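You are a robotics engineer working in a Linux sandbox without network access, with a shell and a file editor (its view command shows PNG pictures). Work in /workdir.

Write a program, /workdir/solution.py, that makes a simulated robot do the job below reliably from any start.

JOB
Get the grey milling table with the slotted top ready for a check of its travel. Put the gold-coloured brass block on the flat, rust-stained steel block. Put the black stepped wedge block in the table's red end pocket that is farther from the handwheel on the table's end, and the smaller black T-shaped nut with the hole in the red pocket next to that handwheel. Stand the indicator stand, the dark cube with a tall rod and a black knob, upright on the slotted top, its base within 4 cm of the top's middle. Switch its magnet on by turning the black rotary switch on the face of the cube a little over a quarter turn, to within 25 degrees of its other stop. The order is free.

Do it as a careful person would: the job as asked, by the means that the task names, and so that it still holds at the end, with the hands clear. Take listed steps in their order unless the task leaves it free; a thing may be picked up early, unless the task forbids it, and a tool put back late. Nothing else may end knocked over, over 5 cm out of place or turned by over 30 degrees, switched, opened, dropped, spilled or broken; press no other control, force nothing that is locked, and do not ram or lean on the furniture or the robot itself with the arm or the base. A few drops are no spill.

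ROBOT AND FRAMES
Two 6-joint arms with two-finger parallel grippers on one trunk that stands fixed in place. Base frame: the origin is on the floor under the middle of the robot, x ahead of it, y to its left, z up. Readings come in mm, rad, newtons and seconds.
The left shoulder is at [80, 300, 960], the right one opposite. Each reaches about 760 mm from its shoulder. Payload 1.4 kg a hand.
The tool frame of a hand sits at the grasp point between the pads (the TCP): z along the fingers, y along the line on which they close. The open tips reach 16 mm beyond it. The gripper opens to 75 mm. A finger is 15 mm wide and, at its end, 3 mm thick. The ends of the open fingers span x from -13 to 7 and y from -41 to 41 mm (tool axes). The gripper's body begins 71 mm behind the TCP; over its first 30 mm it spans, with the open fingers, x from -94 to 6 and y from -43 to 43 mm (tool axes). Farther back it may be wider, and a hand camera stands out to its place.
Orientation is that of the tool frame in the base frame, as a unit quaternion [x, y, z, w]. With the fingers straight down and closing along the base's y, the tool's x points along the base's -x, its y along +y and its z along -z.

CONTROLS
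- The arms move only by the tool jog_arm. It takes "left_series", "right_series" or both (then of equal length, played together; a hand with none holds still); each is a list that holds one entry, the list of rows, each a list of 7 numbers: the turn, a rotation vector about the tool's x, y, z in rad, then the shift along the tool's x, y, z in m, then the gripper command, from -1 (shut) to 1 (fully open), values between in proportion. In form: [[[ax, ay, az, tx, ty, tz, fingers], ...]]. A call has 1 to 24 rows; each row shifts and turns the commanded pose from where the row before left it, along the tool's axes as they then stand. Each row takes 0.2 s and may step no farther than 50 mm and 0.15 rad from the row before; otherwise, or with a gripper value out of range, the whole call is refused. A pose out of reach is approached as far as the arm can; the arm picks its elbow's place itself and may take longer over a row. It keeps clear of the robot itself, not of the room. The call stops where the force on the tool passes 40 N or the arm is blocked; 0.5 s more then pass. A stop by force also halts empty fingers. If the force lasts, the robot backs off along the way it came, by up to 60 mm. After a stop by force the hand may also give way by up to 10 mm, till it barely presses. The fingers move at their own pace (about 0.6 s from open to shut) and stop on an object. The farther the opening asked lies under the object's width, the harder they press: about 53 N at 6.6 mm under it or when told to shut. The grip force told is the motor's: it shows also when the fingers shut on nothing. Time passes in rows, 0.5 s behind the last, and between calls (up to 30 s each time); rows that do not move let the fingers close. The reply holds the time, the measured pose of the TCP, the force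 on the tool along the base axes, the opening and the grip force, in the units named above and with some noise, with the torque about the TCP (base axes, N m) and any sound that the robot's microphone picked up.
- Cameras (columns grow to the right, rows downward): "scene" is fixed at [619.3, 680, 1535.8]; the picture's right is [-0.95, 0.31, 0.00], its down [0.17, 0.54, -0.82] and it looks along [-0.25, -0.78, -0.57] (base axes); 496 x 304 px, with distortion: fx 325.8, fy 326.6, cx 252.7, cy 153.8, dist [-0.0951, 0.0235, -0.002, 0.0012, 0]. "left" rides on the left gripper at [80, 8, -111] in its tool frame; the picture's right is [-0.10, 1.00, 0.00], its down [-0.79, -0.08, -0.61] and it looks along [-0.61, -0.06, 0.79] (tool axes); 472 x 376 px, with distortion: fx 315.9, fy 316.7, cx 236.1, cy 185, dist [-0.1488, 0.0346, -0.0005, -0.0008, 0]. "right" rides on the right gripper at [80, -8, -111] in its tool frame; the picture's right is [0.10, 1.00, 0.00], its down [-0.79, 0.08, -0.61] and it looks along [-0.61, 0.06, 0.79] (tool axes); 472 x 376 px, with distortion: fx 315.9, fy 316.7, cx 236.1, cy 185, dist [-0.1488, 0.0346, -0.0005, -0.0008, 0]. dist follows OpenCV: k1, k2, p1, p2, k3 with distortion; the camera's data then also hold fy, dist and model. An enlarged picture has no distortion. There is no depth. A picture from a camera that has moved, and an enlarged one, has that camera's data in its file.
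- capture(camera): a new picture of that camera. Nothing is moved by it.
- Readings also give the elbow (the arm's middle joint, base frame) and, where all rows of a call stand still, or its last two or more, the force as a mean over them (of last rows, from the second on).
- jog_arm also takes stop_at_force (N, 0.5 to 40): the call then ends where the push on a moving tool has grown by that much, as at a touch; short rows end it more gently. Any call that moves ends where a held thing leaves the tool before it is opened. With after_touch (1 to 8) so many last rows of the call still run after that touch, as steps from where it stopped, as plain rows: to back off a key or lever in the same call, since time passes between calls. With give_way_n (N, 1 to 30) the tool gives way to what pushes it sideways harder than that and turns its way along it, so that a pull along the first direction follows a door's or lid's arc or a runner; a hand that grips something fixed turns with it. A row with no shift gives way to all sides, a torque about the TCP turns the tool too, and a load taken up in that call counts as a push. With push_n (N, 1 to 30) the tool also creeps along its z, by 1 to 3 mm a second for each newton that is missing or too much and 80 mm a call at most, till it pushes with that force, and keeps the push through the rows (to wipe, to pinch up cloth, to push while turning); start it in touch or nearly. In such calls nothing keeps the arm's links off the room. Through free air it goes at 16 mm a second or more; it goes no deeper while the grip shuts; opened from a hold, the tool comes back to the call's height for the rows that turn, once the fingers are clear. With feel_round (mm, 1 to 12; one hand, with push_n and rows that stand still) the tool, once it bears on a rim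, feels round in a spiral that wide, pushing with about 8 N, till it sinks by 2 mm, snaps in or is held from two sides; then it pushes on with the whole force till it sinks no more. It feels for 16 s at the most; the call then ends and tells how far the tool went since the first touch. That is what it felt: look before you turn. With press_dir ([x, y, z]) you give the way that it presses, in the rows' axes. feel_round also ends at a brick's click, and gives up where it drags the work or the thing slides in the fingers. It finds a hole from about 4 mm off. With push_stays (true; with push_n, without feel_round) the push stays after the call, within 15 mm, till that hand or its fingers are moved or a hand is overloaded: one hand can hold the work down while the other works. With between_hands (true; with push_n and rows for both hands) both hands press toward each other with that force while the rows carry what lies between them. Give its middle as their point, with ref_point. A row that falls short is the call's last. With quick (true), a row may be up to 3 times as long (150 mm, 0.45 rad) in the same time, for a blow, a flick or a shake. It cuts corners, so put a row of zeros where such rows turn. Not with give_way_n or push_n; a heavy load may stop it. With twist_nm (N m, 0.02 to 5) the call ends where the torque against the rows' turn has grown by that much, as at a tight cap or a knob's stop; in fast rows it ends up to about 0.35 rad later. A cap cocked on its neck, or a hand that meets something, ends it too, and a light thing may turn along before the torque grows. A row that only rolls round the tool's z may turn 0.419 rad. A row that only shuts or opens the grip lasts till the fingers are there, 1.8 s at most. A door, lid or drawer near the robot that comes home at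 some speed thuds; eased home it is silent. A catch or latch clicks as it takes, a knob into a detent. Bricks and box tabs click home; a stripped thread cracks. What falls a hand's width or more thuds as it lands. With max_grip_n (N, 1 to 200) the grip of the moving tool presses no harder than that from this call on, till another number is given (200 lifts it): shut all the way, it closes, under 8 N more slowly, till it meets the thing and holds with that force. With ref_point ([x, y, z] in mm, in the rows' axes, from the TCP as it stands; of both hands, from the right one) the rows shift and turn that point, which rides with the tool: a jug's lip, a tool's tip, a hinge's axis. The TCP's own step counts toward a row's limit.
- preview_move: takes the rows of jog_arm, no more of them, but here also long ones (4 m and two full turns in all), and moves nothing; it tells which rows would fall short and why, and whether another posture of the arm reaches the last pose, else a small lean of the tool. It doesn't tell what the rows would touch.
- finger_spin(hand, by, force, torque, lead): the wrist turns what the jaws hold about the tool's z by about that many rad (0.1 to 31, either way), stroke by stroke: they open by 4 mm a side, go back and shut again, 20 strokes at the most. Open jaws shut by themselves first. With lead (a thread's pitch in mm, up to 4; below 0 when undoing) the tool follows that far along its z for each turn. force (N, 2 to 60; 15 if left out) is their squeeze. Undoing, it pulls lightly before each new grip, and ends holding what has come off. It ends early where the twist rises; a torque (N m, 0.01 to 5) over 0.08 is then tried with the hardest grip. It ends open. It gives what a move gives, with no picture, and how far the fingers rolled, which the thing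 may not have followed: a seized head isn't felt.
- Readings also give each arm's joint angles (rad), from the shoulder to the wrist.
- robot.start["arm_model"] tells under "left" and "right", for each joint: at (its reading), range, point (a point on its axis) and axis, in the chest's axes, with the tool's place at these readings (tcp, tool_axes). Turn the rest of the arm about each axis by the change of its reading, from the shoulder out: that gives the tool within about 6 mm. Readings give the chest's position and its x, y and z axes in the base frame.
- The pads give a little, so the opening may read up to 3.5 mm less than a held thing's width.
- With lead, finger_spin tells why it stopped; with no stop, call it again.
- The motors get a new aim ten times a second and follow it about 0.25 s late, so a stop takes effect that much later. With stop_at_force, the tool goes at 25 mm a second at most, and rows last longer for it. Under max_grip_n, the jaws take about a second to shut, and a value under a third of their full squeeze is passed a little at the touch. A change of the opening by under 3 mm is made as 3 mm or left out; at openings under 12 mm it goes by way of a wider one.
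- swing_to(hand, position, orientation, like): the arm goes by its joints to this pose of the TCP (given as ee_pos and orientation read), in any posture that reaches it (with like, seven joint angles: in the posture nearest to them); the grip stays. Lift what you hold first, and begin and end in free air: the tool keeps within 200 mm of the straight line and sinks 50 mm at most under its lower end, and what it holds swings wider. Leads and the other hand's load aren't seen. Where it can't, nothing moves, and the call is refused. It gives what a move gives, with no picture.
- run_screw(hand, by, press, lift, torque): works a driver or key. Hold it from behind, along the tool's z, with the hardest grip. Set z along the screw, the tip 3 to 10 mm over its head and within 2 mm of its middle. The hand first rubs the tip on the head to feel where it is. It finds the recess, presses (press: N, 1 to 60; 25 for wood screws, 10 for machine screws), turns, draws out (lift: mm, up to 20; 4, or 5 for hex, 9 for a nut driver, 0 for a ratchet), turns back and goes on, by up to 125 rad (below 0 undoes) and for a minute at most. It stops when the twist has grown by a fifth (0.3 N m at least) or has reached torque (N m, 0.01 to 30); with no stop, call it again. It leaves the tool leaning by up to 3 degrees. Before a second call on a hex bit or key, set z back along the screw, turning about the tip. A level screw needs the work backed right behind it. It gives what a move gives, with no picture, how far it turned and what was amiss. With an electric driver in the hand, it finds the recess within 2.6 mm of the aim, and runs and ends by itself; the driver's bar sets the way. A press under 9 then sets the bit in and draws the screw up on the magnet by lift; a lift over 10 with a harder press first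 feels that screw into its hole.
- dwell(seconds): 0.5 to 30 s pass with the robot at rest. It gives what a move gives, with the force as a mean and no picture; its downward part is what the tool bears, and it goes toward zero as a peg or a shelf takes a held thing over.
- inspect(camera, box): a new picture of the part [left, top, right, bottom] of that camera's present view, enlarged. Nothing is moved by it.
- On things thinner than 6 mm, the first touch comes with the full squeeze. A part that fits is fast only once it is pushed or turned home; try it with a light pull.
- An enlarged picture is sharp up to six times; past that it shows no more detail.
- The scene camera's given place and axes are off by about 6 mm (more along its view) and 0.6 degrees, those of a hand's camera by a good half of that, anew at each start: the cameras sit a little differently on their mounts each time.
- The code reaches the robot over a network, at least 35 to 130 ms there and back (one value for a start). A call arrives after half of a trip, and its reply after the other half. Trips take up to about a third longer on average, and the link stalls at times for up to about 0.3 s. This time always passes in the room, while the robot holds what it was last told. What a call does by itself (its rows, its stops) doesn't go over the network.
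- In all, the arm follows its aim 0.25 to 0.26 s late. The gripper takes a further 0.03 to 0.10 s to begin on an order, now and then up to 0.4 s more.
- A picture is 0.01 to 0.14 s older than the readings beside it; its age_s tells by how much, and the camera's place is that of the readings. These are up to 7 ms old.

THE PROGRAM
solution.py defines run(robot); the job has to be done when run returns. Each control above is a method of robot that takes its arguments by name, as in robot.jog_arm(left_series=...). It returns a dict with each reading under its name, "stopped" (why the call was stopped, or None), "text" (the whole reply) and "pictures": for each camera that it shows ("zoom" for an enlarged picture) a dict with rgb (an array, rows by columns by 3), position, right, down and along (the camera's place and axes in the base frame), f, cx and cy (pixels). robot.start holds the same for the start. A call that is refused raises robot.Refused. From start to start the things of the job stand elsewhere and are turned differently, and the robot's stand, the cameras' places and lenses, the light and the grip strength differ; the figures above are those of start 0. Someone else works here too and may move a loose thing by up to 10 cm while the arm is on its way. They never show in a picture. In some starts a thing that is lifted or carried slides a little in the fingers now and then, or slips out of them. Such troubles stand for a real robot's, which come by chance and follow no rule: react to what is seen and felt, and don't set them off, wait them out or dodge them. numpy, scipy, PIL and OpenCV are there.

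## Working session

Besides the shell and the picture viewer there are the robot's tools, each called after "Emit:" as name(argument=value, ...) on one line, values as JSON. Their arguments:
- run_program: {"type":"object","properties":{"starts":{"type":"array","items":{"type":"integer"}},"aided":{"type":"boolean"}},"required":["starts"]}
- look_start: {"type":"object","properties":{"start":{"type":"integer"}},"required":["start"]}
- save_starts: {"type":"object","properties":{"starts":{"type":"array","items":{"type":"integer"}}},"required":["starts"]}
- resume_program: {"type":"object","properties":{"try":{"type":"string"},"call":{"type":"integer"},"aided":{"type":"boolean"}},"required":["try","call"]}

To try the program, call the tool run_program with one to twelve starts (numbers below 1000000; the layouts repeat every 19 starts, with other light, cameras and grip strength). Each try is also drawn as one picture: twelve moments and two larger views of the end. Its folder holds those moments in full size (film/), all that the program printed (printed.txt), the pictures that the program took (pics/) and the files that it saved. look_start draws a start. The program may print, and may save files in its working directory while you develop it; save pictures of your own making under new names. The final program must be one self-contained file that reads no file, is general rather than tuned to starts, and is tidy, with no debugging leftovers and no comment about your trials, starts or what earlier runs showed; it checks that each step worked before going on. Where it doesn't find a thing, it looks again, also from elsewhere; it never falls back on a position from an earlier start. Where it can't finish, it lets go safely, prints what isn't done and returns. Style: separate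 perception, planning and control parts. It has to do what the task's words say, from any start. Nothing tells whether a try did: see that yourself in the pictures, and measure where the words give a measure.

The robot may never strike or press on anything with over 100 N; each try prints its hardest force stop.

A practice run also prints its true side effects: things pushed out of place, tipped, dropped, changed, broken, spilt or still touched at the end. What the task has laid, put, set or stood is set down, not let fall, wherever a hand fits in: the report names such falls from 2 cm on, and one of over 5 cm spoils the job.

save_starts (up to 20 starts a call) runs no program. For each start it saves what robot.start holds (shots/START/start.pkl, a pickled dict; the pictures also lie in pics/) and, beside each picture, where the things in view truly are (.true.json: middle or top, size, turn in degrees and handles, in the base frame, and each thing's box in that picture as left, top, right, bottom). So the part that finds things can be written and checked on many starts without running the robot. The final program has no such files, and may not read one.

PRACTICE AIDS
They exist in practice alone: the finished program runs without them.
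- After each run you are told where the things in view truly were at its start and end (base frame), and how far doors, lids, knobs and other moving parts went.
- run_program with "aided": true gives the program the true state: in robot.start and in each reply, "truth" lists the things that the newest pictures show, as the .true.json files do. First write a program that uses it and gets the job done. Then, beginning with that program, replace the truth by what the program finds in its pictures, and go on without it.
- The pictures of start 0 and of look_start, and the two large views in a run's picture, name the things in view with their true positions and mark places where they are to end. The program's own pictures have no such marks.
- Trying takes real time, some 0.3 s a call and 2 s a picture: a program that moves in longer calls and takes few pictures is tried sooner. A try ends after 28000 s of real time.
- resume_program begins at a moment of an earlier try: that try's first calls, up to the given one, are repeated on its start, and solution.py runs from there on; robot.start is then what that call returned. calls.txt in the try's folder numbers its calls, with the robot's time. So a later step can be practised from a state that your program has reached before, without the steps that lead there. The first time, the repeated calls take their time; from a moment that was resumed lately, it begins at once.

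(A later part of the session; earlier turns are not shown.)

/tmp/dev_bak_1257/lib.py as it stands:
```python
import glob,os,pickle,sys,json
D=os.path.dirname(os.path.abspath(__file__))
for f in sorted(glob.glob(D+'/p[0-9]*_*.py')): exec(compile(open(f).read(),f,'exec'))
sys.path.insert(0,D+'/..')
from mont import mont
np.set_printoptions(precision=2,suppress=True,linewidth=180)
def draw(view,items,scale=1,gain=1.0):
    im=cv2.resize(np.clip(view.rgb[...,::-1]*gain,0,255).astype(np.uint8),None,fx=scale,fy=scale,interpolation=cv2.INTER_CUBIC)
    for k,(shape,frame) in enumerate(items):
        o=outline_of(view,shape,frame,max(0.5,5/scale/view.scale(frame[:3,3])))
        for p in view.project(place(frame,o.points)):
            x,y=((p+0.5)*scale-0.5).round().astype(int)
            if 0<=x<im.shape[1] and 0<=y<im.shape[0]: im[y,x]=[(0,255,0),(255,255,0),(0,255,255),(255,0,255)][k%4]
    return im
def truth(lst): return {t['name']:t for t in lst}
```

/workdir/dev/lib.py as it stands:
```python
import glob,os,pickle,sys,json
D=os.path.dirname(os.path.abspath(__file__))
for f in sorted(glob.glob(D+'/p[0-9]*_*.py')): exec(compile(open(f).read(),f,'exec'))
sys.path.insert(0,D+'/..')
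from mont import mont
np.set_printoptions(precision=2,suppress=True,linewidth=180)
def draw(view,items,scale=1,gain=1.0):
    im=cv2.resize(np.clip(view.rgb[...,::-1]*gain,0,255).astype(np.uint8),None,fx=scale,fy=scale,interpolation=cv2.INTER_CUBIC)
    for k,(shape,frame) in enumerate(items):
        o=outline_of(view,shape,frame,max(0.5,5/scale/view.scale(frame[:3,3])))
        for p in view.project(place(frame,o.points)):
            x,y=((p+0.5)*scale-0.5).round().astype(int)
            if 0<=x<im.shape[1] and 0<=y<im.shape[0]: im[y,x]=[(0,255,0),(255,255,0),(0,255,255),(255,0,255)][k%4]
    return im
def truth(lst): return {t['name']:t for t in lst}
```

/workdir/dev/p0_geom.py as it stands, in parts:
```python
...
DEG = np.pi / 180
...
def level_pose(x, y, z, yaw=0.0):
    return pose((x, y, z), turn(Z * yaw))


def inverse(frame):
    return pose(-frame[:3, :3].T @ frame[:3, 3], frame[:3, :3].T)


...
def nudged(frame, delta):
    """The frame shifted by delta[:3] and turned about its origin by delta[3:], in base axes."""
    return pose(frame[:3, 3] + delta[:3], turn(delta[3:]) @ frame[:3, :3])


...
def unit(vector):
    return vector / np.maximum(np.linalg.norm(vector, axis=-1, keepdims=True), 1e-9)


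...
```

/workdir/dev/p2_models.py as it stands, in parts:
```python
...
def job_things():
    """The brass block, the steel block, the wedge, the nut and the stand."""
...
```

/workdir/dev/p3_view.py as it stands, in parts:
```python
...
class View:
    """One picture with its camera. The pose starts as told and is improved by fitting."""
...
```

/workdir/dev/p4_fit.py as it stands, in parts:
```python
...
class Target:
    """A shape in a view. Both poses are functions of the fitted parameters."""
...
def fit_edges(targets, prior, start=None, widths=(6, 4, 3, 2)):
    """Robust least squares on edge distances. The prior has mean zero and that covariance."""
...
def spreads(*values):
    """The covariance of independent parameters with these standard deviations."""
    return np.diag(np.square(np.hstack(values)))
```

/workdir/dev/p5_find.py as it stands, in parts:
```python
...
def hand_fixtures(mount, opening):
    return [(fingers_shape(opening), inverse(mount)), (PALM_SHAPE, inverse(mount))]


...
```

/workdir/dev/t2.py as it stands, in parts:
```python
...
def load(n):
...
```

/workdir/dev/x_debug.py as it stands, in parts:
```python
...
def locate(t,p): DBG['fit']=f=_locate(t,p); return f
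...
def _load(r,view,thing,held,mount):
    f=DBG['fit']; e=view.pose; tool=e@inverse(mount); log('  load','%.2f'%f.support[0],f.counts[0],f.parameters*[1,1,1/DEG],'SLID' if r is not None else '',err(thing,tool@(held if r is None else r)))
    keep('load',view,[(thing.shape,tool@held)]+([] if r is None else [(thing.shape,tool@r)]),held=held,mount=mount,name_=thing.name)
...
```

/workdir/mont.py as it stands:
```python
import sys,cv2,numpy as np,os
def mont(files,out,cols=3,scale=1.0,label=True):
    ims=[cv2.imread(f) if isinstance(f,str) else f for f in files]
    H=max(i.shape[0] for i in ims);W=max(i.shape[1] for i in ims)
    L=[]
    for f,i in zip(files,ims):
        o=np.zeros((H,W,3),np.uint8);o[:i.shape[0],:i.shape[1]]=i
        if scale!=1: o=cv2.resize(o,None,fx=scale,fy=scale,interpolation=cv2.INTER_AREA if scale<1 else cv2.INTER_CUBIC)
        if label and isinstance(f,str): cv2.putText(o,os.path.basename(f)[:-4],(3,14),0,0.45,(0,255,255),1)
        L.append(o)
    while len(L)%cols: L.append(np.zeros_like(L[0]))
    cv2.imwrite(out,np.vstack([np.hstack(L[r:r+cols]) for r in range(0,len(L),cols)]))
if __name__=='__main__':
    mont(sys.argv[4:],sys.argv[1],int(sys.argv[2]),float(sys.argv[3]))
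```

```bash
cd /workdir/dev; cat > u30.py <<'E'
from lib import *
things={t.name:t for t in job_things()}
for f in sorted(glob.glob('../runs/01*/d*_load.pkl')):
    d=pickle.load(open(f,'rb'))
    if 'name_' not in d: continue
    thing=things[d['name_']]; view=View(d['pic']); view.pose=d['pose']; mount=d['mount']; held=d['held']
    run=os.path.dirname(f); n=int(os.path.basename(f)[1:4])
    data=[x for x in pickle.load(open(run+'/data.pkl','rb')) if x['call']<n][-1]
    view.fixtures=hand_fixtures(mount,data['opening'])
    expected=view.pose
    down = unit(-(expected @ inverse(mount))[2, :3] * [1, 0, 1])
    def slid(change): return nudged(held, np.r_[down * change[0] + np.cross(Y, down) * change[1], Y * change[2]])
    target = Target(view, thing.shape, slid, lambda _: mount, clear=thing.clear)
    still, free = fit_edges([target], spreads(1.2, 1.2, DEG)), locate([target], spreads(6, 1.5, 6 * DEG))
    print(f[8:-9],thing.name[:5],'still %.2f %3d'%(still.support[0],still.counts[0]),still.parameters*[1,1,1/DEG],'free %.2f %3d'%(free.support[0],free.counts[0]),free.parameters*[1,1,1/DEG])
E
python u30.py
```

```text
010_start4/d056 T-nut still 0.79  46 [-1.14 -0.94  0.26] free 0.81  46 [-1.22 -0.26  2.8 ]
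010_start6/d041 T-nut still 0.82  64 [-0.71 -0.7   0.17] free 0.84  64 [-0.44 -0.6   2.26]
010_start6/d064 wedge still 0.89  50 [-0.27  0.19 -0.04] free 0.90  52 [-0.93  0.35 -2.18]
010_start6/d083 brass still 0.75  65 [-0.93  0.45  0.46] free 0.75  65 [-1.    0.74  0.56]
011_start4/d040 T-nut still 0.87  84 [-0.19 -0.66  0.64] free 0.85  85 [-0.3  -0.16  1.92]
011_start4/d108 wedge still 0.81 175 [-0.1   0.85  0.07] free 0.82 175 [-0.14  1.31  0.34]
011_start4/d125 brass still 0.65  77 [-0.86 -0.35 -0.76] free 0.73  77 [-1.26 -0.3   0.63]
011_start6/d041 T-nut still 0.80  62 [-0.87 -0.91  0.27] free 0.82  62 [-0.77 -0.61  2.1 ]
011_start6/d063 wedge still 0.88  46 [-0.28  0.06 -0.04] free 0.88  46 [-0.89  0.06 -2.23]
011_start6/d083 brass still 0.83  63 [-0.1   0.29  0.14] free 0.83  63 [-0.12  0.38  0.18]
011_start6/d109 indic still 0.64 159 [ 0.09 -0.11  0.03] free 0.65 159 [ 0.08 -0.12  0.02]
011_start6/d115 indic still 0.63 159 [ 0.1  -0.13  0.01] free 0.62 159 [ 0.1  -0.19 -0.01]
016_start4/d039 T-nut still 0.86  79 [-0.05 -0.53  0.51] free 0.84  83 [-0.16 -0.08  1.56]
016_start4/d058 wedge still 0.71 137 [-0.77 -1.38  0.34] free 0.76 128 [-0.66 -1.23  2.44]
016_start4/d075 brass still 0.64  74 [-0.29 -0.29 -0.75] free 0.70  73 [-0.74 -0.29  0.55]
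016_start6/d039 T-nut still 0.84  62 [-0.71 -0.73  0.19] free 0.85  62 [-0.66 -0.55  1.17]
016_start6/d061 wedge still 0.90  46 [-0.35  0.05 -0.04] free 0.90  46 [-0.95  0.05 -2.21]
016_start6/d080 brass still 0.72  67 [-0.15  0.64  0.15] free 0.76  71 [-2.21  0.56 -5.06]
017_start11/d037 T-nut still 0.89  59 [-0.32 -0.61  0.47] free 0.89  59 [-0.19 -0.43  2.24]
017_start11/d056 wedge still 0.47  69 [-0.47 -0.36  0.08] free 0.48  78 [-0.84 -0.45 -1.48]
017_start11/d074 brass still 0.73  95 [ 0.94 -0.78 -0.57] free 0.75  95 [ 1.08 -1.21 -0.98]
017_start14/d041 T-nut still 0.78  46 [-0.33 -0.28  0.07] free 0.82  46 [ 0.11 -0.16  2.75]
017_start14/d073 wedge still 0.90 179 [-1.34 -0.33  0.67] free 0.91 179 [-1.36  0.16  1.25]
017_start14/d094 brass still 0.81  59 [-0.87 -0.23 -0.41] free 0.81  59 [-0.89 -0.32 -0.55]
017_start3/d037 T-nut still 0.78  46 [-1.06 -0.79  0.2 ] free 0.79  46 [-0.95 -0.2   3.24]
017_start3/d057 wedge still 0.86  72 [-0.23  0.2   0.12] free 0.79  75 [ 0.5   0.11 -2.28]
017_start3/d085 brass still 0.77  65 [-0.66 -0.5  -0.19] free 0.77  61 [-0.68 -0.54 -0.22]
017_start9/d193 wedge still 0.86  85 [-0.41 -0.19 -0.02] free 0.86  85 [-0.43 -0.2  -0.1 ]
017_start9/d217 brass still 0.84  41 [-0.92 -0.48  0.39] free 0.83  41 [-0.1  -0.54  2.54]
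018_start19/d037 T-nut still 0.84  58 [-0.92 -0.71  0.29] free 0.83  58 [-1.02 -0.29  1.38]
018_start19/d055 T-nut still 0.87  81 [-0.1  -0.82  0.59] free 0.85  81 [-0.04 -0.56  2.1 ]
018_start19/d074 wedge still 0.73 116 [-0.77 -0.36  0.09] free 0.73 112 [-0.79 -0.29  0.41]
018_start19/d103 brass still 0.83  65 [-0.1  -0.21 -0.05] free 0.84  65 [-0.1  -0.27 -0.09]
018_start2/d039 T-nut still 0.82  55 [-0.02  0.07  0.1 ] free 0.91  58 [-1.15  0.11 -5.85]
018_start2/d057 wedge still 0.85 196 [-1.41  0.03  0.52] free 0.87 193 [-1.4   0.94  1.75]
018_start2/d075 brass still 0.78  69 [ 0.31  0.65 -0.06] free 0.79  69 [ 0.25  0.8  -0.31]
018_start28/d040 T-nut still 0.88  53 [-0.75 -0.43  0.41] free 0.86  53 [-0.82  0.26  1.92]
018_start28/d062 wedge still 0.52  88 [-0.6  -0.11 -0.08] free 0.53  95 [-0.89 -0.12 -1.31]
018_start28/d087 brass still 0.89  43 [-1.08  0.11  0.32] free 0.89  43 [-0.85  0.12  1.04]
018_start3/d037 T-nut still 0.79  46 [-0.83 -0.75  0.22] free 0.77  46 [-0.79 -0.22  2.75]
018_start3/d053 wedge still 0.44  76 [ 0.11 -0.38  0.17] free 0.48 214 [ -2.51   1.71 -18.71]
018_start3/d079 brass still 0.78  65 [-0.96 -0.59 -0.19] free 0.79  61 [-2.55 -1.55 -4.84]
019_start24/d037 T-nut still 0.92  54 [-0.71 -0.77  0.37] free 0.94  53 [-0.61 -0.52  2.57]
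019_start24/d057 T-nut still 0.90  83 [ 0.36 -0.13  0.52] free 0.90  82 [0.37 0.07 1.47]
019_start24/d080 wedge still 0.92  35 [-0.66 -0.51  0.3 ] free 0.93  47 [-0.38 -0.45  1.03]
019_start24/d109 brass still 0.80  69 [-1.6  -0.82  0.27] free 0.80  69 [-1.5  -0.93  0.76]
019_start27/d055 T-nut still 0.83  67 [ 1.54  0.82 -0.1 ] free 0.86  66 [2.18 0.32 1.81]
019_start27/d073 wedge still 0.91  50 [-1.05 -0.44  0.32] free 0.91  36 [-1.21 -0.18  0.09]
019_start27/d095 brass still 0.72  48 [ 1.29  0.08 -0.4 ] free 0.90  63 [ 2.59 -0.68 -1.44]
019_start29/d055 T-nut still 0.94  58 [-1.08 -0.78  0.36] free 0.94  58 [-1.13 -0.32  1.69]
019_start29/d072 T-nut still 0.89  57 [ 0.56 -0.05  0.35] free 0.88  57 [0.63 0.08 1.28]
019_start29/d091 wedge still 0.89  66 [-0.37  0.11  0.08] free 0.89  66 [-0.36  0.17  0.2 ]
019_start29/d114 brass still 0.81  69 [0.06 0.46 0.37] free 0.81  69 [0.05 0.65 0.46]
019_start32/d037 T-nut still 0.85  80 [-0.12 -1.07  0.61] free 0.82  81 [-0.28 -0.47  2.68]
019_start32/d054 wedge still 0.86  99 [-0.66 -0.32 -0.05] free 0.85 100 [-0.69 -0.36 -0.19]
019_start32/d079 brass still 0.77  99 [ 0.31  0.13 -1.23] free 0.77  99 [ 0.35 -0.09 -1.7 ]
019_start34/d044 T-nut still 0.89  82 [-0.08 -0.64  0.65] free 0.88  82 [-0.22 -0.    2.16]
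019_start34/d065 wedge still 0.58  84 [-0.64  0.12  0.11] free 0.60  84 [-0.69  0.61  0.47]
019_start34/d080 brass still 0.75  71 [ 0.1  -0.57  0.37] free 0.92  30 [-18.86  -1.04  13.59]
019_start34/d084 brass still 0.70  30 [ 0.66  0.3  -0.27] free 0.95  26 [-3.91  0.13 16.29]
019_start34/d090 brass still 0.91  26 [ 0.36 -0.41 -1.79] free 0.91  26 [ 0.51 -0.03 -2.13]
019_start35/d039 T-nut still 0.95  61 [-0.57 -0.7   0.35] free 0.95  61 [-0.43 -0.48  2.14]
019_start35/d058 T-nut still 0.89  83 [0.48 0.04 0.45] free 0.91  74 [0.42 0.49 1.55]
019_start35/d084 wedge still 0.98  65 [-1.6   0.11  0.26] free 0.98  65 [-1.55  0.31  0.75]
019_start35/d110 brass still 0.96  45 [ 1.17  0.14 -0.37] free 0.97  45 [ 0.85  0.14 -1.23]
```

```bash
cd /workdir/dev; grep -n -E "examine|survey|look_over|FAIL|plan|thing wedge" ../runs/019_start24/log.txt | sed -E 's/ +/ /g; s/ cam \[[^]]*\] \[[^]]*\]//' | cut -c1-190 | sed -n 1,60p
```

```text
4:[12 195s] examine indicator stand 0.78 [-55.7 375.4 -96.9] err [0.3 0.4 0.8] -1 tilt 0
5:[13 218s] examine steel block 0.83 [-111.3 276.8 -97.2] err [-0.3 -0.2 -0.2] -0 tilt 0
6:[20 243s] examine brass block 0.92 [21. 76.3 -0.1] err [-0. 0.3 -0.6] 0 tilt 0
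7:[21 245s] examine brass block 0.92 [21. 76.3 -0. ] err [-0. 0.3 -0.5] 0 tilt 0
8:[22 313s] examine wedge block 0.85 [ 27. -29.6 -0. ] err [-0. 0.4 -0. ] 0 tilt 0
9:[23 341s] examine T-nut 0.78 [ -75.7 -117. -0. ] err [ 0.3 0. -0. ] 0 tilt 0
10:[23 341s] survey [('indic', (-56, 375, -97, -85)), ('steel', (-111, 277, -97, -5)), ('brass', (21, 76, 0, 152)), ('wedge', (27, -30, 0, 21)), ('T-nut', (-76, -117, 0, 109))]
11:[23 345s] plan T-nut right cost 11.2 width 22 low 4 skew 0 tilt 39 head 6 to [ -25.5 -130. 0. ] 61 stop
18:[27 376s] plan T-nut right cost 10.7 width 22 low 4 skew 0 tilt 35 head 6 to [ -25.5 -130. 0. ] 61 stop
45:[44 460s] plan T-nut right cost 5.3 width 11.6 low 8 skew 0 tilt 39 head 50 to [ 0. -196. -16.] 1 goal
78:[67 555s] plan wedge block right cost 9.0 width 25 low 2.5 skew 0 tilt 60 head 1 to [-48. 192. -16.] 1 goal
82:[69 565s] thing wedge block 0.94 (0.94) 33 moved [ 0.1 0.2 -0.2] [ 0. 0. -0.1] err [ 0.1 0.6 -0.2] 0 tilt 0
86:[72 576s] thing wedge block 0.96 (0.96) 40 moved [ 0.2 -0. -0.1] [0. 0. 0.] err [ 0.3 0.5 -0.3] 0 tilt 0
111:[91 644s] thing wedge block 0.93 (0.93) 31 moved [-0.1 0.2 -0.2] [ 0. 0. -0.1] err [ 2.9 -0.8 -0.2] -1 tilt 0
112:[91 645s] plan brass block left cost 7.2 width 50 low 2.5 skew 0 tilt 54 head 0 to [-111.3 276.8 -77.2] 175 goal
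120:[98 689s] plan brass block left cost 7.2 width 50 low 2.5 skew 0 tilt 51 head 0 to [-111.3 276.8 -77.2] 175 goal
150:[117 775s] plan indicator stand left cost 5.3 width 12 low 2.5 skew 0 tilt 85 head -45 to [ 0. -4. 0.] -79 goal
167:[130 923s] examine indicator stand 0.82 [ 1.7 -3.9 -0. ] err [ 0.7 0.1 -0.3] -1 tilt 0
168:[131 926s] examine steel block 0.80 [-111.3 276.8 -97.1] err [-0.3 -0.2 -0.1] -0 tilt 0
169:[132 929s] examine brass block 0.85 [-109.9 278.3 -77.1] err [0.1 0.3 0.4] -0 tilt 0
170:[133 931s] examine wedge block 0.49 [-50.3 187.2 -16.1] err [ 0.7 -5.8 -0.1] -1 tilt 0
171:[134 933s] examine T-nut 0.93 [ 2.4 -196.2 -16.1] err [ 0.4 -0.2 -0.1] -0 tilt 0
172:[141 1005s] examine wedge block 0.93 [ 26.3 -107.1 -0. ] err [ 77.3 -300.1 16. ] -170 tilt 0
173:[141 1005s] survey [('indic', (2, -4, 0, -79)), ('steel', (-111, 277, -97, -5)), ('brass', (-110, 278, -77, 175)), ('wedge', (26, -107, 0, -169)), ('T-nut', (2, -196, -16, 0))]
174:[141 1007s] plan wedge block right cost 8.5 width 25 low 2.5 skew 0 tilt 57 head -1 to [-48. 192. -16.] -169 goal
178:[143 1019s] thing wedge block 0.11 (0.29) 159 moved [2.2 9.9 1. ] [0. 0. 1.1] err [ 79.6 -290.2 17. ] -169 tilt 0
179:[143 1019s] FAILURE Failure the wedge block is not where it was
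181:[145 1028s] examine indicator stand 0.83 [ 1.7 -3.9 0. ] err [ 0.7 0.1 -0.2] -1 tilt 0
182:[146 1030s] examine steel block 0.80 [-111.3 276.8 -97.1] err [-0.3 -0.2 -0.1] -0 tilt 0
183:[147 1032s] examine brass block 0.85 [-109.8 278.1 -77.1] err [0.2 0.1 0.4] -0 tilt 0
184:[148 1033s] examine wedge block 0.89 [ 30.6 -109.8 -0. ] err [ 81.6 -302.8 16. ] -79 tilt 0
185:[149 1035s] examine T-nut 0.93 [ 2.3 -196. -16. ] err [ 0.3 -0. -0. ] 0 tilt 0
186:[149 1035s] survey [('indic', (2, -4, 0, -79)), ('steel', (-111, 277, -97, -5)), ('brass', (-110, 278, -77, 175)), ('wedge', (31, -110, 0, -78)), ('T-nut', (2, -196, -16, 1))]
187:[149 1043s] plan wedge block right cost 11.2 width 17 low 16 skew 0 tilt 60 head -0 to [-48. 192. -16.] -79 goal
191:[151 1061s] thing wedge block 0.18 (0.34) 182 moved [-6.6 5.5 -0.5] [ 0. 0. -10.8] err [ 75. -297.3 15.5] -90 tilt 0
192:[151 1061s] FAILURE Failure the wedge block is not where it was
194:[153 1074s] examine indicator stand 0.83 [ 1.7 -3.9 0. ] err [ 0.7 0.1 -0.2] -1 tilt 0
195:[154 1077s] examine steel block 0.80 [-111.3 276.8 -97.1] err [-0.3 -0.2 -0.1] -0 tilt 0
196:[155 1079s] examine brass block 0.88 [-109.8 278.4 -77.1] err [0.2 0.4 0.4] -0 tilt 0
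197:[156 1080s] examine wedge block 0.00 
198:[157 1082s] examine T-nut 0.92 [ 2.4 -196.1 -16.1] err [ 0.4 -0.1 -0.1] -1 tilt 0
199:[164 1141s] examine wedge block 0.89 [ 33.3 -128.6 -0. ] err [ 84.3 -321.6 16. ] -79 tilt 0
200:[164 1141s] survey [('indic', (2, -4, 0, -79)), ('steel', (-111, 277, -97, 175)), ('brass', (-110, 278, -77, 175)), ('wedge', (33, -129, 0, -78)), ('T-nut', (2, -196, -16, 0))]
201:[164 1145s] plan wedge block right cost 11.2 width 17 low 16 skew 0 tilt 60 head 2 to [-48. 192. -16.] -79 goal
205:[166 1157s] thing wedge block 0.16 (0.34) 190 moved [-6.8 8.1 -0.4] [ 0. 0. -10.] err [ 77.6 -313.4 15.6] -89 tilt 0
206:[166 1157s] FAILURE Failure the wedge block is not where it was
208:[168 1174s] examine indicator stand 0.82 [ 1.7 -3.9 0. ] err [ 0.7 0.1 -0.2] -1 tilt 0
209:[169 1177s] examine steel block 0.81 [-111.3 276.8 -97.1] err [-0.3 -0.2 -0.1] -0 tilt 0
210:[170 1179s] examine brass block 0.85 [-109.8 278.2 -77.1] err [0.2 0.2 0.4] -0 tilt 0
211:[171 1182s] examine wedge block 0.89 [ 33.3 -128.5 -0. ] err [ 84.3 -321.5 16. ] -79 tilt 0
212:[172 1185s] examine T-nut 0.93 [ 2.3 -196.2 -16.1] err [ 0.3 -0.2 -0.1] -0 tilt 0
213:[172 1185s] survey [('indic', (2, -4, 0, -79)), ('steel', (-111, 277, -97, -5)), ('brass', (-110, 278, -77, 175)), ('wedge', (33, -128, 0, -78)), ('T-nut', (2, -196, -16, 0))]
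214:[172 1190s] plan wedge block right cost 11.2 width 17 low 16 skew 0 tilt 60 head 2 to [-48. 192. -16.] -79 goal
218:[174 1211s] thing wedge block 0.17 (0.33) 190 moved [-5.5 8.7 -0.2] [ 0. 0. -8.5] err [ 79. -312.7 15.8] -88 tilt 0
219:[174 1211s] FAILURE Failure the wedge block is not where it was
221:[176 1228s] examine indicator stand 0.82 [ 1.7 -3.9 0. ] err [ 0.7 0.1 -0.2] -1 tilt 0
222:[177 1231s] examine steel block 0.80 [-111.3 276.8 -97.1] err [-0.3 -0.2 -0.1] -0 tilt 0
223:[178 1233s] examine brass block 0.88 [-109.8 278.4 -77.1] err [0.2 0.4 0.4] -0 tilt 0
224:[179 1235s] examine wedge block 0.00 
225:[180 1236s] examine T-nut 0.92 [ 2.4 -196.1 -16.1] err [ 0.4 -0.1 -0.1] -0 tilt 0
```

```bash
cd /workdir/dev; grep -n -E "examine|survey|look_over|FAIL|plan|thing wedge|STOPP" ../runs/019_start27/log.txt | sed -E 's/ +/ /g; s/ cam \[[^]]*\] \[[^]]*\]//' | cut -c1-190 | sed -n 1,60p
```

```text
4:[13 122s] examine indicator stand 0.79 [ 81.6 362.4 -97.2] err [0.1 0.4 0.5] 0 tilt 0
5:[14 139s] examine steel block 0.87 [-88.3 376. -97.4] err [ 0.2 -0. -0.4] 0 tilt 0
6:[21 169s] examine brass block 0.84 [ 44.8 132.1 -0.1] err [ 0.3 1.1 -0.6] -0 tilt 0
7:[22 227s] examine wedge block 0.88 [-23.7 3.3 0. ] err [-0.2 0.3 0. ] -0 tilt 0
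8:[23 248s] examine T-nut 0.84 [ 23.3 -42.8 -0. ] err [-0.2 1.2 -0. ] -0 tilt 0
9:[23 248s] survey [('indic', (82, 362, -97, -126)), ('steel', (-88, 376, -97, 145)), ('brass', (45, 132, 0, 114)), ('wedge', (-24, 3, 0, -17)), ('T-nut', (23, -43, 0, 32))]
10:[23 250s] plan T-nut right cost 5.2 width 11.6 low 8 skew 0 tilt 39 head 24 to [ -0. -196. -16.] -1 goal
17:[27 269s] plan T-nut right cost 5.4 width 11.6 low 8 skew 0 tilt 42 head 24 to [ -0. -196. -16.] -1 goal
22:[29 280s] FAILURE Failure the T-nut is not where it was
24:[31 291s] examine indicator stand 0.82 [ 81.7 362.4 -97.3] err [0.2 0.4 0.5] 1 tilt 0
25:[32 295s] examine steel block 0.88 [-88.3 376. -97.4] err [ 0.2 -0. -0.4] 0 tilt 0
26:[33 298s] examine brass block 0.86 [ 44.9 132.1 -0.1] err [ 0.4 1.1 -0.6] 0 tilt 0
27:[34 301s] examine wedge block 0.88 [-23.7 3.3 0. ] err [-0.2 0.3 0. ] -0 tilt 0
28:[35 304s] examine T-nut 0.26 [ 28.5 -40. 0. ] err [14. 57. 0.] 79 tilt 0
29:[42 336s] examine T-nut 0.83 [ 14.7 -95.7 0. ] err [0.2 1.3 0. ] -1 tilt 0
30:[42 336s] survey [('indic', (82, 362, -97, -126)), ('steel', (-88, 376, -97, 145)), ('brass', (45, 132, 0, 114)), ('wedge', (-24, 3, 0, -17)), ('T-nut', (15, -96, 0, 32))]
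31:[42 337s] plan T-nut right cost 5.3 width 11.6 low 8 skew 0 tilt 39 head 30 to [ -0. -196. -16.] -1 goal
61:[62 416s] plan wedge block right cost 6.7 width 25 low 2.5 skew 0 tilt 48 head -32 to [-25. 192. -16.] -1 goal
65:[64 428s] thing wedge block 0.96 (0.96) 52 moved [ 0.1 -0.3 -0.1] [0. 0. 0.2] err [-0.2 0. -0.1] 0 tilt 0
68:[66 436s] thing wedge block 0.93 (0.93) 57 moved [ 0.1 -1.2 -0.3] [0. 0. 0.6] err [-0.1 -1.2 -0.4] 1 tilt 0
89:[81 516s] thing wedge block 0.94 (0.94) 49 moved [-0.3 0.8 -0.2] [ 0. 0. -0.5] err [ 1.2 0.8 -0.2] 1 tilt 0
90:[81 517s] plan brass block right cost 7.2 width 25 low 2.5 skew 0 tilt 51 head -0 to [-88.3 376. -77.4] 145 goal
124:[104 597s] plan indicator stand left cost 7.1 width 12 low 2.5 skew 0 tilt 95 head -55 to [ 0. -4. 0.] -101 goal
132:[111 648s] plan indicator stand left cost 7.1 width 12 low 2.5 skew 0 tilt 95 head -55 to [ 0. -4. 0.] -101 goal
147:[122 736s] STOPPED stopped in row 16 (left hand): the force on the tool passed its limit at 40 N (the readings are from after the stop); the commanded pose is now the measured one
148:[122 736s] FAILURE Failure a move of the left hand failed (stopped in row 16 (left hand): the force on the tool passed its limit at 40 N (the readings are from after the stop); the comma
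157:[130 778s] examine steel block 0.86 [-88.3 375.9 -97.3] err [ 0.2 -0.1 -0.3] 0 tilt 0
158:[131 780s] examine brass block 0.83 [-89.5 377. -77.1] err [1. 1. 0.4] -0 tilt 0
159:[132 783s] examine wedge block 0.53 [-31.9 183.4 -16. ] err [-5.4 -8.6 0. ] 0 tilt 0
160:[133 786s] examine T-nut 0.94 [ 0.6 -197.9 -16. ] err [0.1 0.1 0. ] -1 tilt 0
161:[138 835s] examine indicator stand 0.39 [138.9 193.6 -97. ] err [135.4 210.6 -97.2] 144 tilt 0
162:[139 838s] examine indicator stand 0.37 [-26.1 222.8 -97.1] err [-29.6 239.8 -97.3] 124 tilt 0
163:[146 884s] examine wedge block 0.52 [-31.9 183.4 -16. ] err [-5.4 -8.6 0. ] 0 tilt 0
164:[147 887s] examine wedge block 0.48 [ -60.3 -200.8 -16. ] err [ -33.8 -392.8 0. ] 156 tilt 0
165:[148 966s] examine wedge block 0.61 [-47.5 184.4 0. ] err [-6. -7.9 1. ] -180 tilt 0
166:[149 969s] examine wedge block 0.55 [ -48.3 -214.3 -3.4] err [ -35.5 -400.4 -2.4] -112 tilt 0
167:[149 969s] == look_over
176:[158 1052s] == look_over
193:[183 1323s] examine indicator stand 0.77 [ 2.8 -12.8 0. ] err [ 0.3 1.2 -0.2] -0 tilt 0
194:[184 1356s] examine wedge block 0.55 [238.1 105.2 -97. ] err [264.6 -86.8 -81. ] -99 tilt 0
195:[185 1358s] examine wedge block 0.39 [-168.8 477.6 -97. ] err [-142.3 285.6 -81. ] -89 tilt 0
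196:[186 1446s] examine wedge block 0.57 [241. 121. -81.] err [264.7 -85.8 -80. ] 80 tilt 0
197:[187 1448s] examine wedge block 0.29 [-75.8 401.5 -84.5] err [-62.3 201.9 -83.5] 121 tilt 0
198:[187 1448s] == look_over
224:[217 1709s] survey [('indic', (3, -13, 0, -107)), ('steel', (-88, 376, -97, 146)), ('brass', (-89, 377, -77, 145)), ('wedge', (-47, 184, 0, 178)), ('T-nut', (1, -198, -16, 178))]
253:[240 1777s] examine indicator stand 0.80 [ 2.9 -12.7 0.1] err [ 0.4 1.3 -0.1] 1 tilt 0
254:[241 1779s] examine steel block 0.87 [-88.3 375.9 -97.3] err [ 0.2 -0.1 -0.3] 0 tilt 0
255:[242 1781s] examine brass block 0.83 [-89.4 377. -77.1] err [1.1 1. 0.4] -0 tilt 0
256:[243 1783s] examine wedge block 0.61 [-47.5 184.3 -0. ] err [-6. -7.9 1. ] -180 tilt 0
257:[244 1785s] examine T-nut 0.94 [ 0.8 -197.9 -16.1] err [ 0.3 0.1 -0.1] -1 tilt 0
258:[244 1785s] survey [('indic', (3, -13, 0, -106)), ('steel', (-88, 376, -97, 146)), ('brass', (-89, 377, -77, 145)), ('wedge', (-47, 184, 0, 179)), ('T-nut', (1, -198, -16, 178))]
```

```bash
cd /workdir/dev; cat u26.py | head -30; cat > u31.py <<'E'
from lib import *
ims=[]
B,S,W,N,ST=job_things()
for run,n,pos,yaw in (('019_start24',133,(-51,193,-16),0),('019_start24',141,(26.3,-107.1,0),-169),('019_start27',132,(-26.5,192,-16),0),('019_start27',243,(-26.5,192,-16),0)):
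    d=pickle.load(open(f'../runs/{run}/z{n:03d}.pkl','rb')); T=pickle.load(open(f'../runs/{run}/table.pkl','rb'))['table']
    v=View(d['pic']); v.pose=d['pose']
    ims.append(draw(v,[(W.shape,T@level_pose(*pos,yaw*DEG))],1.5,1.3))
cv2.imwrite('../v/a.png',np.vstack([np.hstack(ims[:2]),np.hstack(ims[2:])]))
E
python u31.py
```

```text
from lib import *
import time
R='../runs/017_start9/'
tb=pickle.load(open(R+'table.pkl','rb'))
sc=Scene(None); sc.table=tb['table']; nut=sc.nut; nut.rest=np.eye(4)
def show(s): 
    if s.frame is None: return 'none'
    return '%.2f %s yaw %.0f tilt %s'%(s.quality,place(inverse(sc.table),s.frame[:3,3]),yaw_of(s.frame)/DEG,(s.frame@inverse(s.rest))[:2,2]/DEG)
ims=[]
for n in ('z042',):
    try: d=pickle.load(open(R+n+'.pkl','rb'))
    except Exception as e: print(e); continue
    v=View(d['pic']); v.pose=d['pose']; t=time.time()
    c=place(inverse(sc.table),d['points'][-8:].mean(0)); half=(8,8) if n not in('z038','z037','z039') else (85,75)
    s=best_sighting(sc,v,nut,nut.rests[:1],sc.area(c[0],c[1],0,*half)); print(n,c,show(s),round(time.time()-t,1))
    if n=='z042': first=s.frame
    if s.frame is not None and len(ims)<2: ims.append(draw(v,[(nut.shape,s.frame)]))
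for n in ('d105','d113'):
    d=pickle.load(open(R+n+'_thing.pkl','rb')); v=View(d['pic']); v.pose=d['expected']; nut.frame=first; t=time.time()
    f,s=find_again(sc,v,d['doubt'],nut); print(n,show(s),round(time.time()-t,1))
    v.pose=nudged(d['expected'],f.parameters[:6]); ims.append(draw(v,[(nut.shape,s.frame)],3)[150:526,500:972])
mont(ims,'../v/a.png',2)
ims=[]
for n in ('d105','d113'):
    d=pickle.load(open(R+n+'_thing.pkl','rb')); v=View(d['pic']); v.pose=d['expected']
    print(place(inverse(sc.table),v.pose[:3,3]))
    for sp in (1.0,3.0):
        v.pose=d['expected']; f,s=fit_thing(sc,v,d['doubt'],nut,first,sp); print(n,sp,show(s),f.parameters[:3],f.parameters[3:6]/DEG,f.support)
        v.pose=nudged(d['expected'],f.parameters[:6]); im=draw(v,[(nut.shape,s.frame),(TABLE_RIMS,sc.table)],4); c=(v.project(s.frame[:3,3])*4).astype(int); ims.append(im[c[1]-120:c[1]+200,c[0]-220:c[0]+220])
mont(ims,'../v/a.png',2)
```

View /workdir/v/a.png

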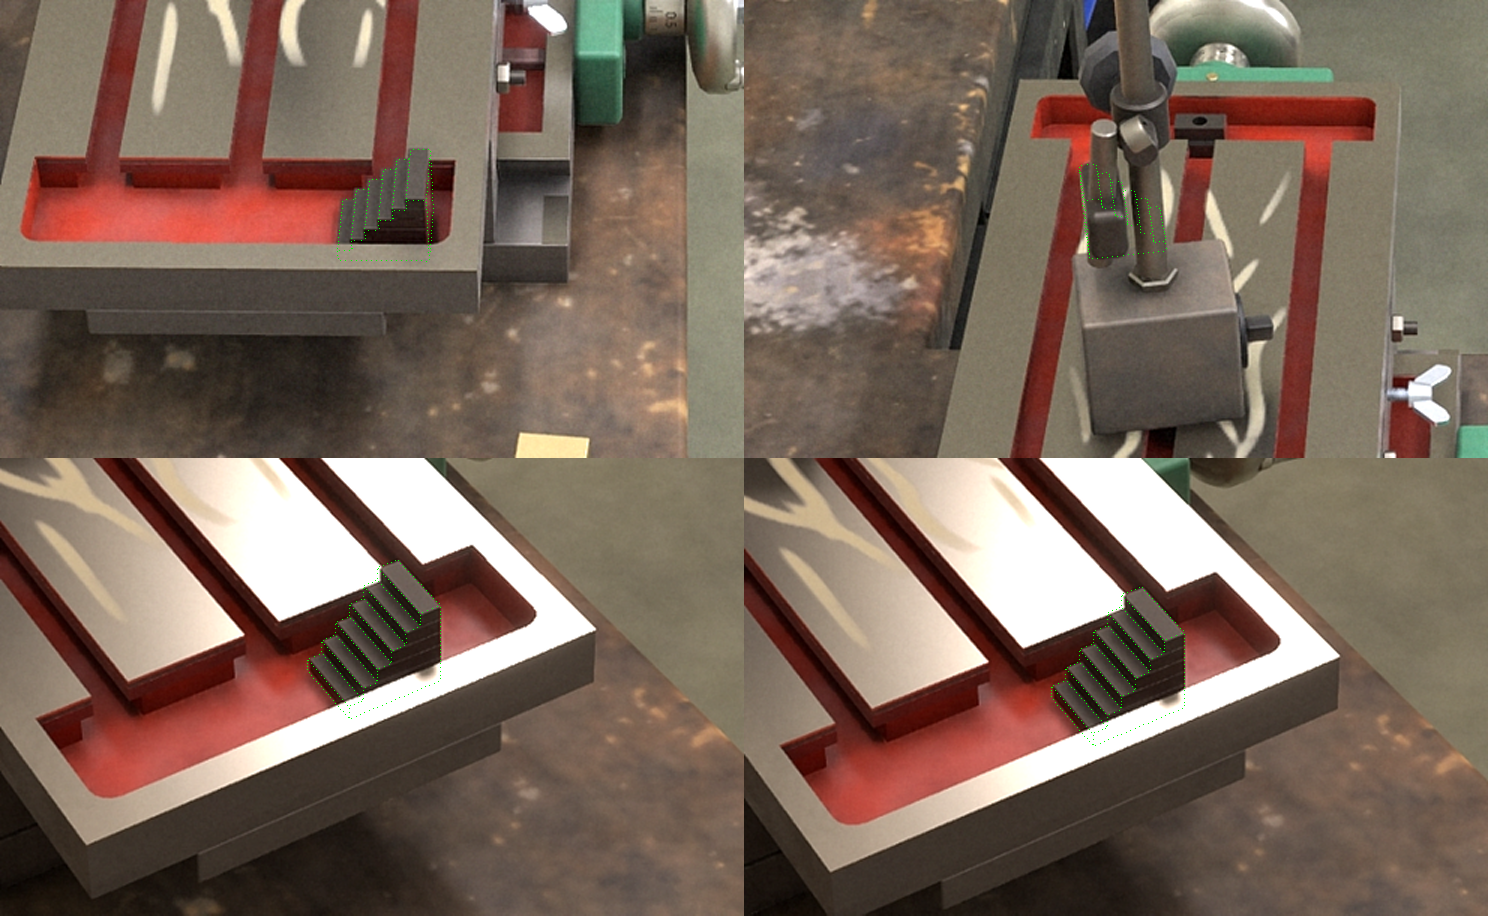

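```bash
cd /workdir/dev; sed -n 132,157p ../runs/019_start27/log.txt | sed -E 's/ +/ /g' | cut -c1-230; cat u22.py; python u22.py 019_start27 116 130; cat ../runs/019_start27/printed.txt; sed -n 118,130p ../runs/019_start27/calls.txt; ls ../runs/019_start27/film
```

```text
[111 648s] plan indicator stand left cost 7.1 width 12 low 2.5 skew 0 tilt 95 head -55 to [ 0. -4. 0.] -101 goal
[111 648s] == take
[112 658s] l 17 at [ 639.8 213.1 1069.7] miss [-0.6 -0.8 -0.2] [ 0.1 -0.2 -0.1] trim [0. 0. 0. 0. 0. 0.] open 40.0
[113 660s] camera NO 0.00 0 [0. 0. 0.] [0. 0. 0.] sd [4.4 4.5 3.4] [0.7 0.7 0.7]
[113 661s] thing indicator stand 0.68 (0.68) 161 cam [ 3.7 1.4 -1.7] [-0.3 0.3 -0. ] moved [-0.3 -0.4 0. ] [0. 0. 0.7] err [-0.2 0.1 0.5] 1 tilt 0
[114 664s] l 1 at [ 641.1 212.2 1060.9] miss [ 1.4 -1.1 -9. ] [-0.2 0.9 -0.1] trim [-0. 0.1 -0.2 -0. 0. 0.1] open 40.0
[115 665s] l 1 at [ 639. 212.5 1072.5] miss [-0.8 -0.9 2.6] [-0.1 -0.1 -0.1] trim [-0.1 -0.6 -0.3 0.3 -0. -0. ] open 40.0
[116 668s] l 5 at [ 650.9 183.9 1071.1] miss [-2. -0.5 6.4] [ 0.2 -0.7 -0.1] trim [-0.1 -0.6 -0.3 0.3 -0. -0. ] open 40.0
[117 669s] camera NO 0.00 0 [0. 0. 0.] [0. 0. 0.] sd [1.6 1.6 1.3] [0.4 0.3 0.5]
[117 670s] thing indicator stand 0.72 (0.72) 206 cam [ 0. -0.4 -0.7] [-0.1 0.1 0. ] moved [-0.1 0.1 0.1] [0. 0. 0.1] err [-0.3 0.2 0.7] 1 tilt 0
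[118 674s] l 3 at [ 651.8 184.1 1064. ] miss [-1.1 -0.4 5.2] [ 0.2 -0.5 0.2] trim [-0.1 -0.6 -0.3 0.3 -0. -0. ] open 40.0
[119 676s] l 1 at [ 652.4 184.3 1061.6] miss [-0.5 -0.1 2.8] [ 0. -0.3 -0.1] trim [-0.1 0. -0.4 -0.1 -0.1 0.2] open 40.0
[120 678s] l 1 at [ 652.7 184.4 1060.1] miss [-0.1 -0.1 1.3] [-0. -0.3 -0.3] trim [-0.1 0.2 -0.3 -0.1 -0.1 0.2] open 40.0
[121 680s] l 1 at [ 653.5 184.4 1059.5] miss [ 0.7 -0.1 0.7] [-0.2 -0.2 -0. ] trim [-0.1 0.2 -0.3 -0.1 -0.1 0.2] open 11.4
[121 680s] == heave
[122 736s] STOPPED stopped in row 16 (left hand): the force on the tool passed its limit at 40 N (the readings are from after the stop); the commanded pose is now the measured one
[122 736s] FAILURE Failure a move of the left hand failed (stopped in row 16 (left hand): the force on the tool passed its limit at 40 N (the readings are from after the stop); the commanded pose is now the measured one)
[123 739s] l 1 at [ 572.4 -189.3 1161.5] miss [ 0.6 -0.8 -7.6] [ 0.5 0.6 -0.1] trim [0. 0. 0. 0. 0. 0.] open 11.4
[123 739s] == let_go
[124 745s] l 5 at [ 574.2 -192.2 1161.4] miss [ 2.3 -3.7 7.4] [-1.6 -2.2 -0. ] trim [0. 0. 0. 0. 0. 0.] open 11.2
[125 751s] l 5 at [ 573.6 -191.2 1161.1] miss [ 1.8 -2.6 22.2] [-3.2 -3.8 0.1] trim [0. 0. 0. 0. 0. 0.] open 11.2
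[125 751s] == release
[126 753s] l 1 at [ 574. -191.2 1150. ] miss [ 2.1 -2.7 11.1] [-2.2 -2.6 0. ] trim [0. 0. 0. 0. 0. 0.] open 40.3
[127 758s] l 10 at [ 553.8 -173. 1164.3] miss [ 3.9 -2.6 -5.2] [-0.5 -0.5 0.3] trim [0. 0. 0. 0. 0. 0.] open 40.3
[129 775s] l 37 at [ 191. 477.6 1030.4] miss [ 1.9 -6.6 -18.7] [-0.6 -1.2 -0. ] trim [0. 0. 0. 0. 0. 0.] open 74.9
[130 778s] examine steel block 0.86 [-88.3 375.9 -97.3] err [ 0.2 -0.1 -0.3] 0 tilt 0
from lib import *
run,lo,hi=sys.argv[1],int(sys.argv[2]),int(sys.argv[3])
n=int(run.split('start')[1])%19
start=pickle.load(open(f'../shots/{n}/start.pkl','rb'))
D=pickle.load(open(f'../runs/{run}/data.pkl','rb'))
np.set_printoptions(suppress=True,linewidth=220,formatter={'float':lambda v:'%5.1f'%v})
for d in D:
    if not lo<=d['call']<=hi: continue
    arm=Arm(start,d['side'])
    q=arm.solve(d['reading'])[0]; c=arm.solve(d['commands'][-1])[0]; df=difference(d['commands'][-1],d['reading'])
    print('%3d %2d'%(d['call'],len(d['commands'])),'q',(q/DEG).round().astype(int),'lag',((c-q)/DEG),'sag',(d['sag']/DEG)[1:],'gap',df[:3],'%.0f %.1f'%(np.linalg.norm(df[:3]),np.linalg.norm(df[3:])/DEG),'F',np.array(d['F']),'T',np.round(d['T'],1))
116  5 q [ -5  43  75 -46  20  17] lag [  0.1   0.9  -1.0   0.2   0.4   0.2] sag [  0.0   0.0   0.0   0.0   0.0] gap [  3.6  -0.7  -2.4] 4 0.4 F [ -6.5   0.1  -0.7] T [  0.0   0.0  -0.0]
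118  3 q [ -5  44  76 -46  21  16] lag [  0.0   0.8  -0.0  -0.6   0.1   0.3] sag [  0.0   0.0   0.0   0.0   0.0] gap [  1.6  -0.3  -6.2] 6 0.5 F [  1.2   0.0   1.3] T [  0.0   0.1  -0.1]
119  1 q [ -5  44  75 -47  20  17] lag [ -0.0   0.9  -0.6  -0.5  -0.2   0.5] sag [  0.0   0.0   0.0   0.0   0.0] gap [  1.7   0.2  -3.5] 4 0.3 F [  2.7   0.1   1.0] T [ -0.0   0.1   0.0]
120  1 q [ -5  45  75 -47  20  17] lag [ -0.0   0.7   0.0  -0.0   0.2   0.1] sag [  0.0   0.0   0.0   0.0   0.0] gap [  1.8   0.4  -6.4] 7 0.8 F [ -3.8  -0.9   1.1] T [ -0.0   0.1   0.0]
121  1 q [ -5  45  75 -47  20  17] lag [ -0.0   0.6   0.0   0.1  -0.0  -0.0] sag [  0.0   0.0   0.0   0.0   0.0] gap [  1.0   0.4  -5.8] 6 0.7 F [ -1.4  -1.2   2.2] T [ -0.0   0.1   0.0]
123  1 q [44 49 40 -7 93  5] lag [  0.0  -0.1  -0.9   0.2   0.1  -0.1] sag [ -0.0  -0.0  -0.0   0.0   0.0] gap [ -0.7   1.0   7.6] 8 0.8 F [ -3.5   3.5  -0.3] T [  0.2   0.2  -0.0]
124  5 q [ 44  49  45 -14  93   4] lag [ -0.1  -1.7   1.5   2.5  -0.1   0.4] sag [ -0.0  -0.0  -0.0   0.0   0.0] gap [ -3.4   4.4  -3.0] 6 2.3 F [  7.5  -7.0   2.9] T [  0.2   0.1  -0.1]
125  5 q [ 44  48  49 -20  93   4] lag [ -0.1  -1.4   2.3   3.7  -0.2   0.5] sag [ -0.0  -0.0  -0.0   0.0   0.0] gap [ -2.6   2.9 -17.9] 18 4.5 F [  5.5  -5.9   4.2] T [  0.2   0.1   0.0]
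126  1 q [ 44  48  50 -19  93   4] lag [ -0.1  -1.4   1.1   3.3  -0.1   0.3] sag [  0.0   0.0   0.0   0.0   0.0] gap [ -3.2   3.2  -6.8] 8 3.0 F [  3.1  -3.3   1.8] T [ -0.0  -0.1   0.0]
127 10 q [ 44  39  64 -26  93   4] lag [  0.3  -1.8   0.7   1.4   0.1  -0.2] sag [  0.0   0.0   0.0   0.0   0.0] gap [ -6.8   2.8   9.2] 12 0.3 F [  9.7  -8.1   2.0] T [  0.0   0.0  -0.0]
129 37 q [-56 -25 111  65  88   5] lag [ -0.7   1.8  -5.4   3.4   0.7  -1.2] sag [  0.0   0.0   0.0   0.0   0.0] gap [ -2.8   6.0  18.5] 20 1.2 F [  1.6   2.1   3.1] T [ -0.1   0.0  -0.0]
Looking anew: the T-nut is not where it was.
Looking anew: a move of the left hand failed (stopped in row 16 (left hand): the force on the tool passed its limit at 40 N (the readings are from after the stop); the commanded pose is now the measured one).
118 236.6 s jog_arm
119 237.3 s jog_arm
120 238.1 s jog_arm
121 239.1 s jog_arm
122 264.6 s jog_arm
123 265.4 s jog_arm
124 267.0 s jog_arm
125 268.6 s jog_arm
126 269.5 s jog_arm
127 272.1 s jog_arm
128 278.4 s jog_arm
129 281.6 s jog_arm
130 281.6 s inspect
00_0s.png
01_17s.png
02_44s.png
03_88s.png
04_117s.png
05_149s.png
06_191s.png
07_265s.png
08_353s.png
09_504s.png
10_640s.png
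11_773s.png
```

```bash
cd /workdir/dev; cat u25.py; sed -n 1,60p u6.py
```

```text
from u6 import *
import lib,u6
for n in map(int,sys.argv[1:]):
    job=setup(n); sc=job.scene; hands=job.worker.hands
    sc.nut.frame=sc.table@level_pose(0,-196,-16); sc.wedge.frame=sc.table@level_pose(0,192,-16); sc.brass.frame=sc.steel.frame@level_pose(0,0,20,np.pi/2)
    thing=sc.stand; origin=site_of(sc,thing); t=time.time()
    goals=vacant(thing,stand_sites(sc,hands),loose_blocks(sc,thing,sc.steel))
    legs=plan_legs(thing,hands,origin,goals,stopovers(sc,thing),obstacles(sc,thing),28); out=[]
    for leg in legs[:3]+legs[3:30:3]:
        h=copy.copy(leg.hand); h.load,h.grasp,h.opening=thing,leg.grasp,12
        try: rows=len(heaving_commands(sc,h,origin,leg.site,99))
        except Failure as f: rows=0 if 'path' in str(f) else -1
        h.borne=1; g=[]
        for F in (origin.foot,leg.site.foot):
            h.posture=h.arm.solve(F@leg.grasp.tool)[0]; g.append(np.linalg.norm(h.arm.forward(h.posture+h.sag())[:3,3]-h.arm.forward(h.posture)[:3,3]))
        out.append('%s%d/%.1f/t%d/y%d/g%d,%d%s'%(h.side[0],rows,leg.cost,round(to_polar(h.arm,origin.foot@leg.grasp.tool)[4]/DEG),round(wrap(yaw_of(leg.site.foot)-yaw_of(origin.foot))/DEG),*g,'' if any(leg.site is x for x in goals) else 'S'))
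    print(n,*out[:7],round(time.time()-t),flush=True)
from lib import *
import time
NM={'brass block':'brass block','steel block':'steel block','wedge block':'step block','T-nut':'T-slot nut','indicator stand':'magnetic indicator stand'}
def setup(n):
    class R: start=pickle.load(open(f'../shots/{n}/start.pkl','rb'))
    th=truth(json.load(open(f'../shots/{n}/pics/000_scene.true.json'))['things'])
    for k in ('left','right'):
        for a,b in truth(json.load(open(f'../shots/{n}/pics/000_{k}.true.json'))['things']).items(): th.setdefault(a,b)
    job=Job(R); sc=job.scene; sc.table=pose(np.array(th['slotted table top']['top'])+[0,4,0])
    for t in sc.things:
        tr=th.get(NM[t.name])
        if tr: t.frame=level_pose(*tr['centre'][:2],tr['foot_top_z'][0],tr['yaw']*DEG); t.rest=np.eye(4)
    for h in job.worker.hands: h.posture=h.arm.solve(park_pose(h))[0]; h.command=park_pose(h); job.worker.calibrated.add(h)
    return job
def dry(job):
    sc=job.scene; out=[]; w=job.worker; st={}
    def take(hand,thing,g): st.update(thing=thing,g=g)
    def set_down(hand,site):
        thing,g=st['thing'],st['g']; p=to_polar(hand.arm,thing.foot@g.tool); loc=place(inverse(sc.table),site.foot[:3,3])
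        out.append('%s:%s%.0f/t%.0f%s%s>(%d,%d,%d)'%(thing.name[:3],hand.side[0],g.width,p[4]/DEG,'/s%.0f'%(g.skew/DEG) if g.skew else '','/narrow' if g.opening-g.width<20 else '',*loc[:2].round(),round(yaw_of(site.foot)/DEG)))
        thing.frame=site.foot@thing.rest
    def sw(hand,g): sc.switch_turned=2; sc.switch_felt=True; out.append('sw:'+hand.side[0])
    w.heave=set_down; w.take,w.set_down,w.lift,w.turn_switch=take,set_down,lambda h:0,sw
    try:
        while job.open_steps() and len(out)<12: job.advance()
    except Failure as f: out.append('FAIL %s %s'%(f,[s.needs[0].name for s in job.open_steps()]))
    return out
if __name__=='__main__':
  for n in map(int,sys.argv[1:]):
    t=time.time(); print(n,*dry(setup(n)),round(time.time()-t),flush=True)
```

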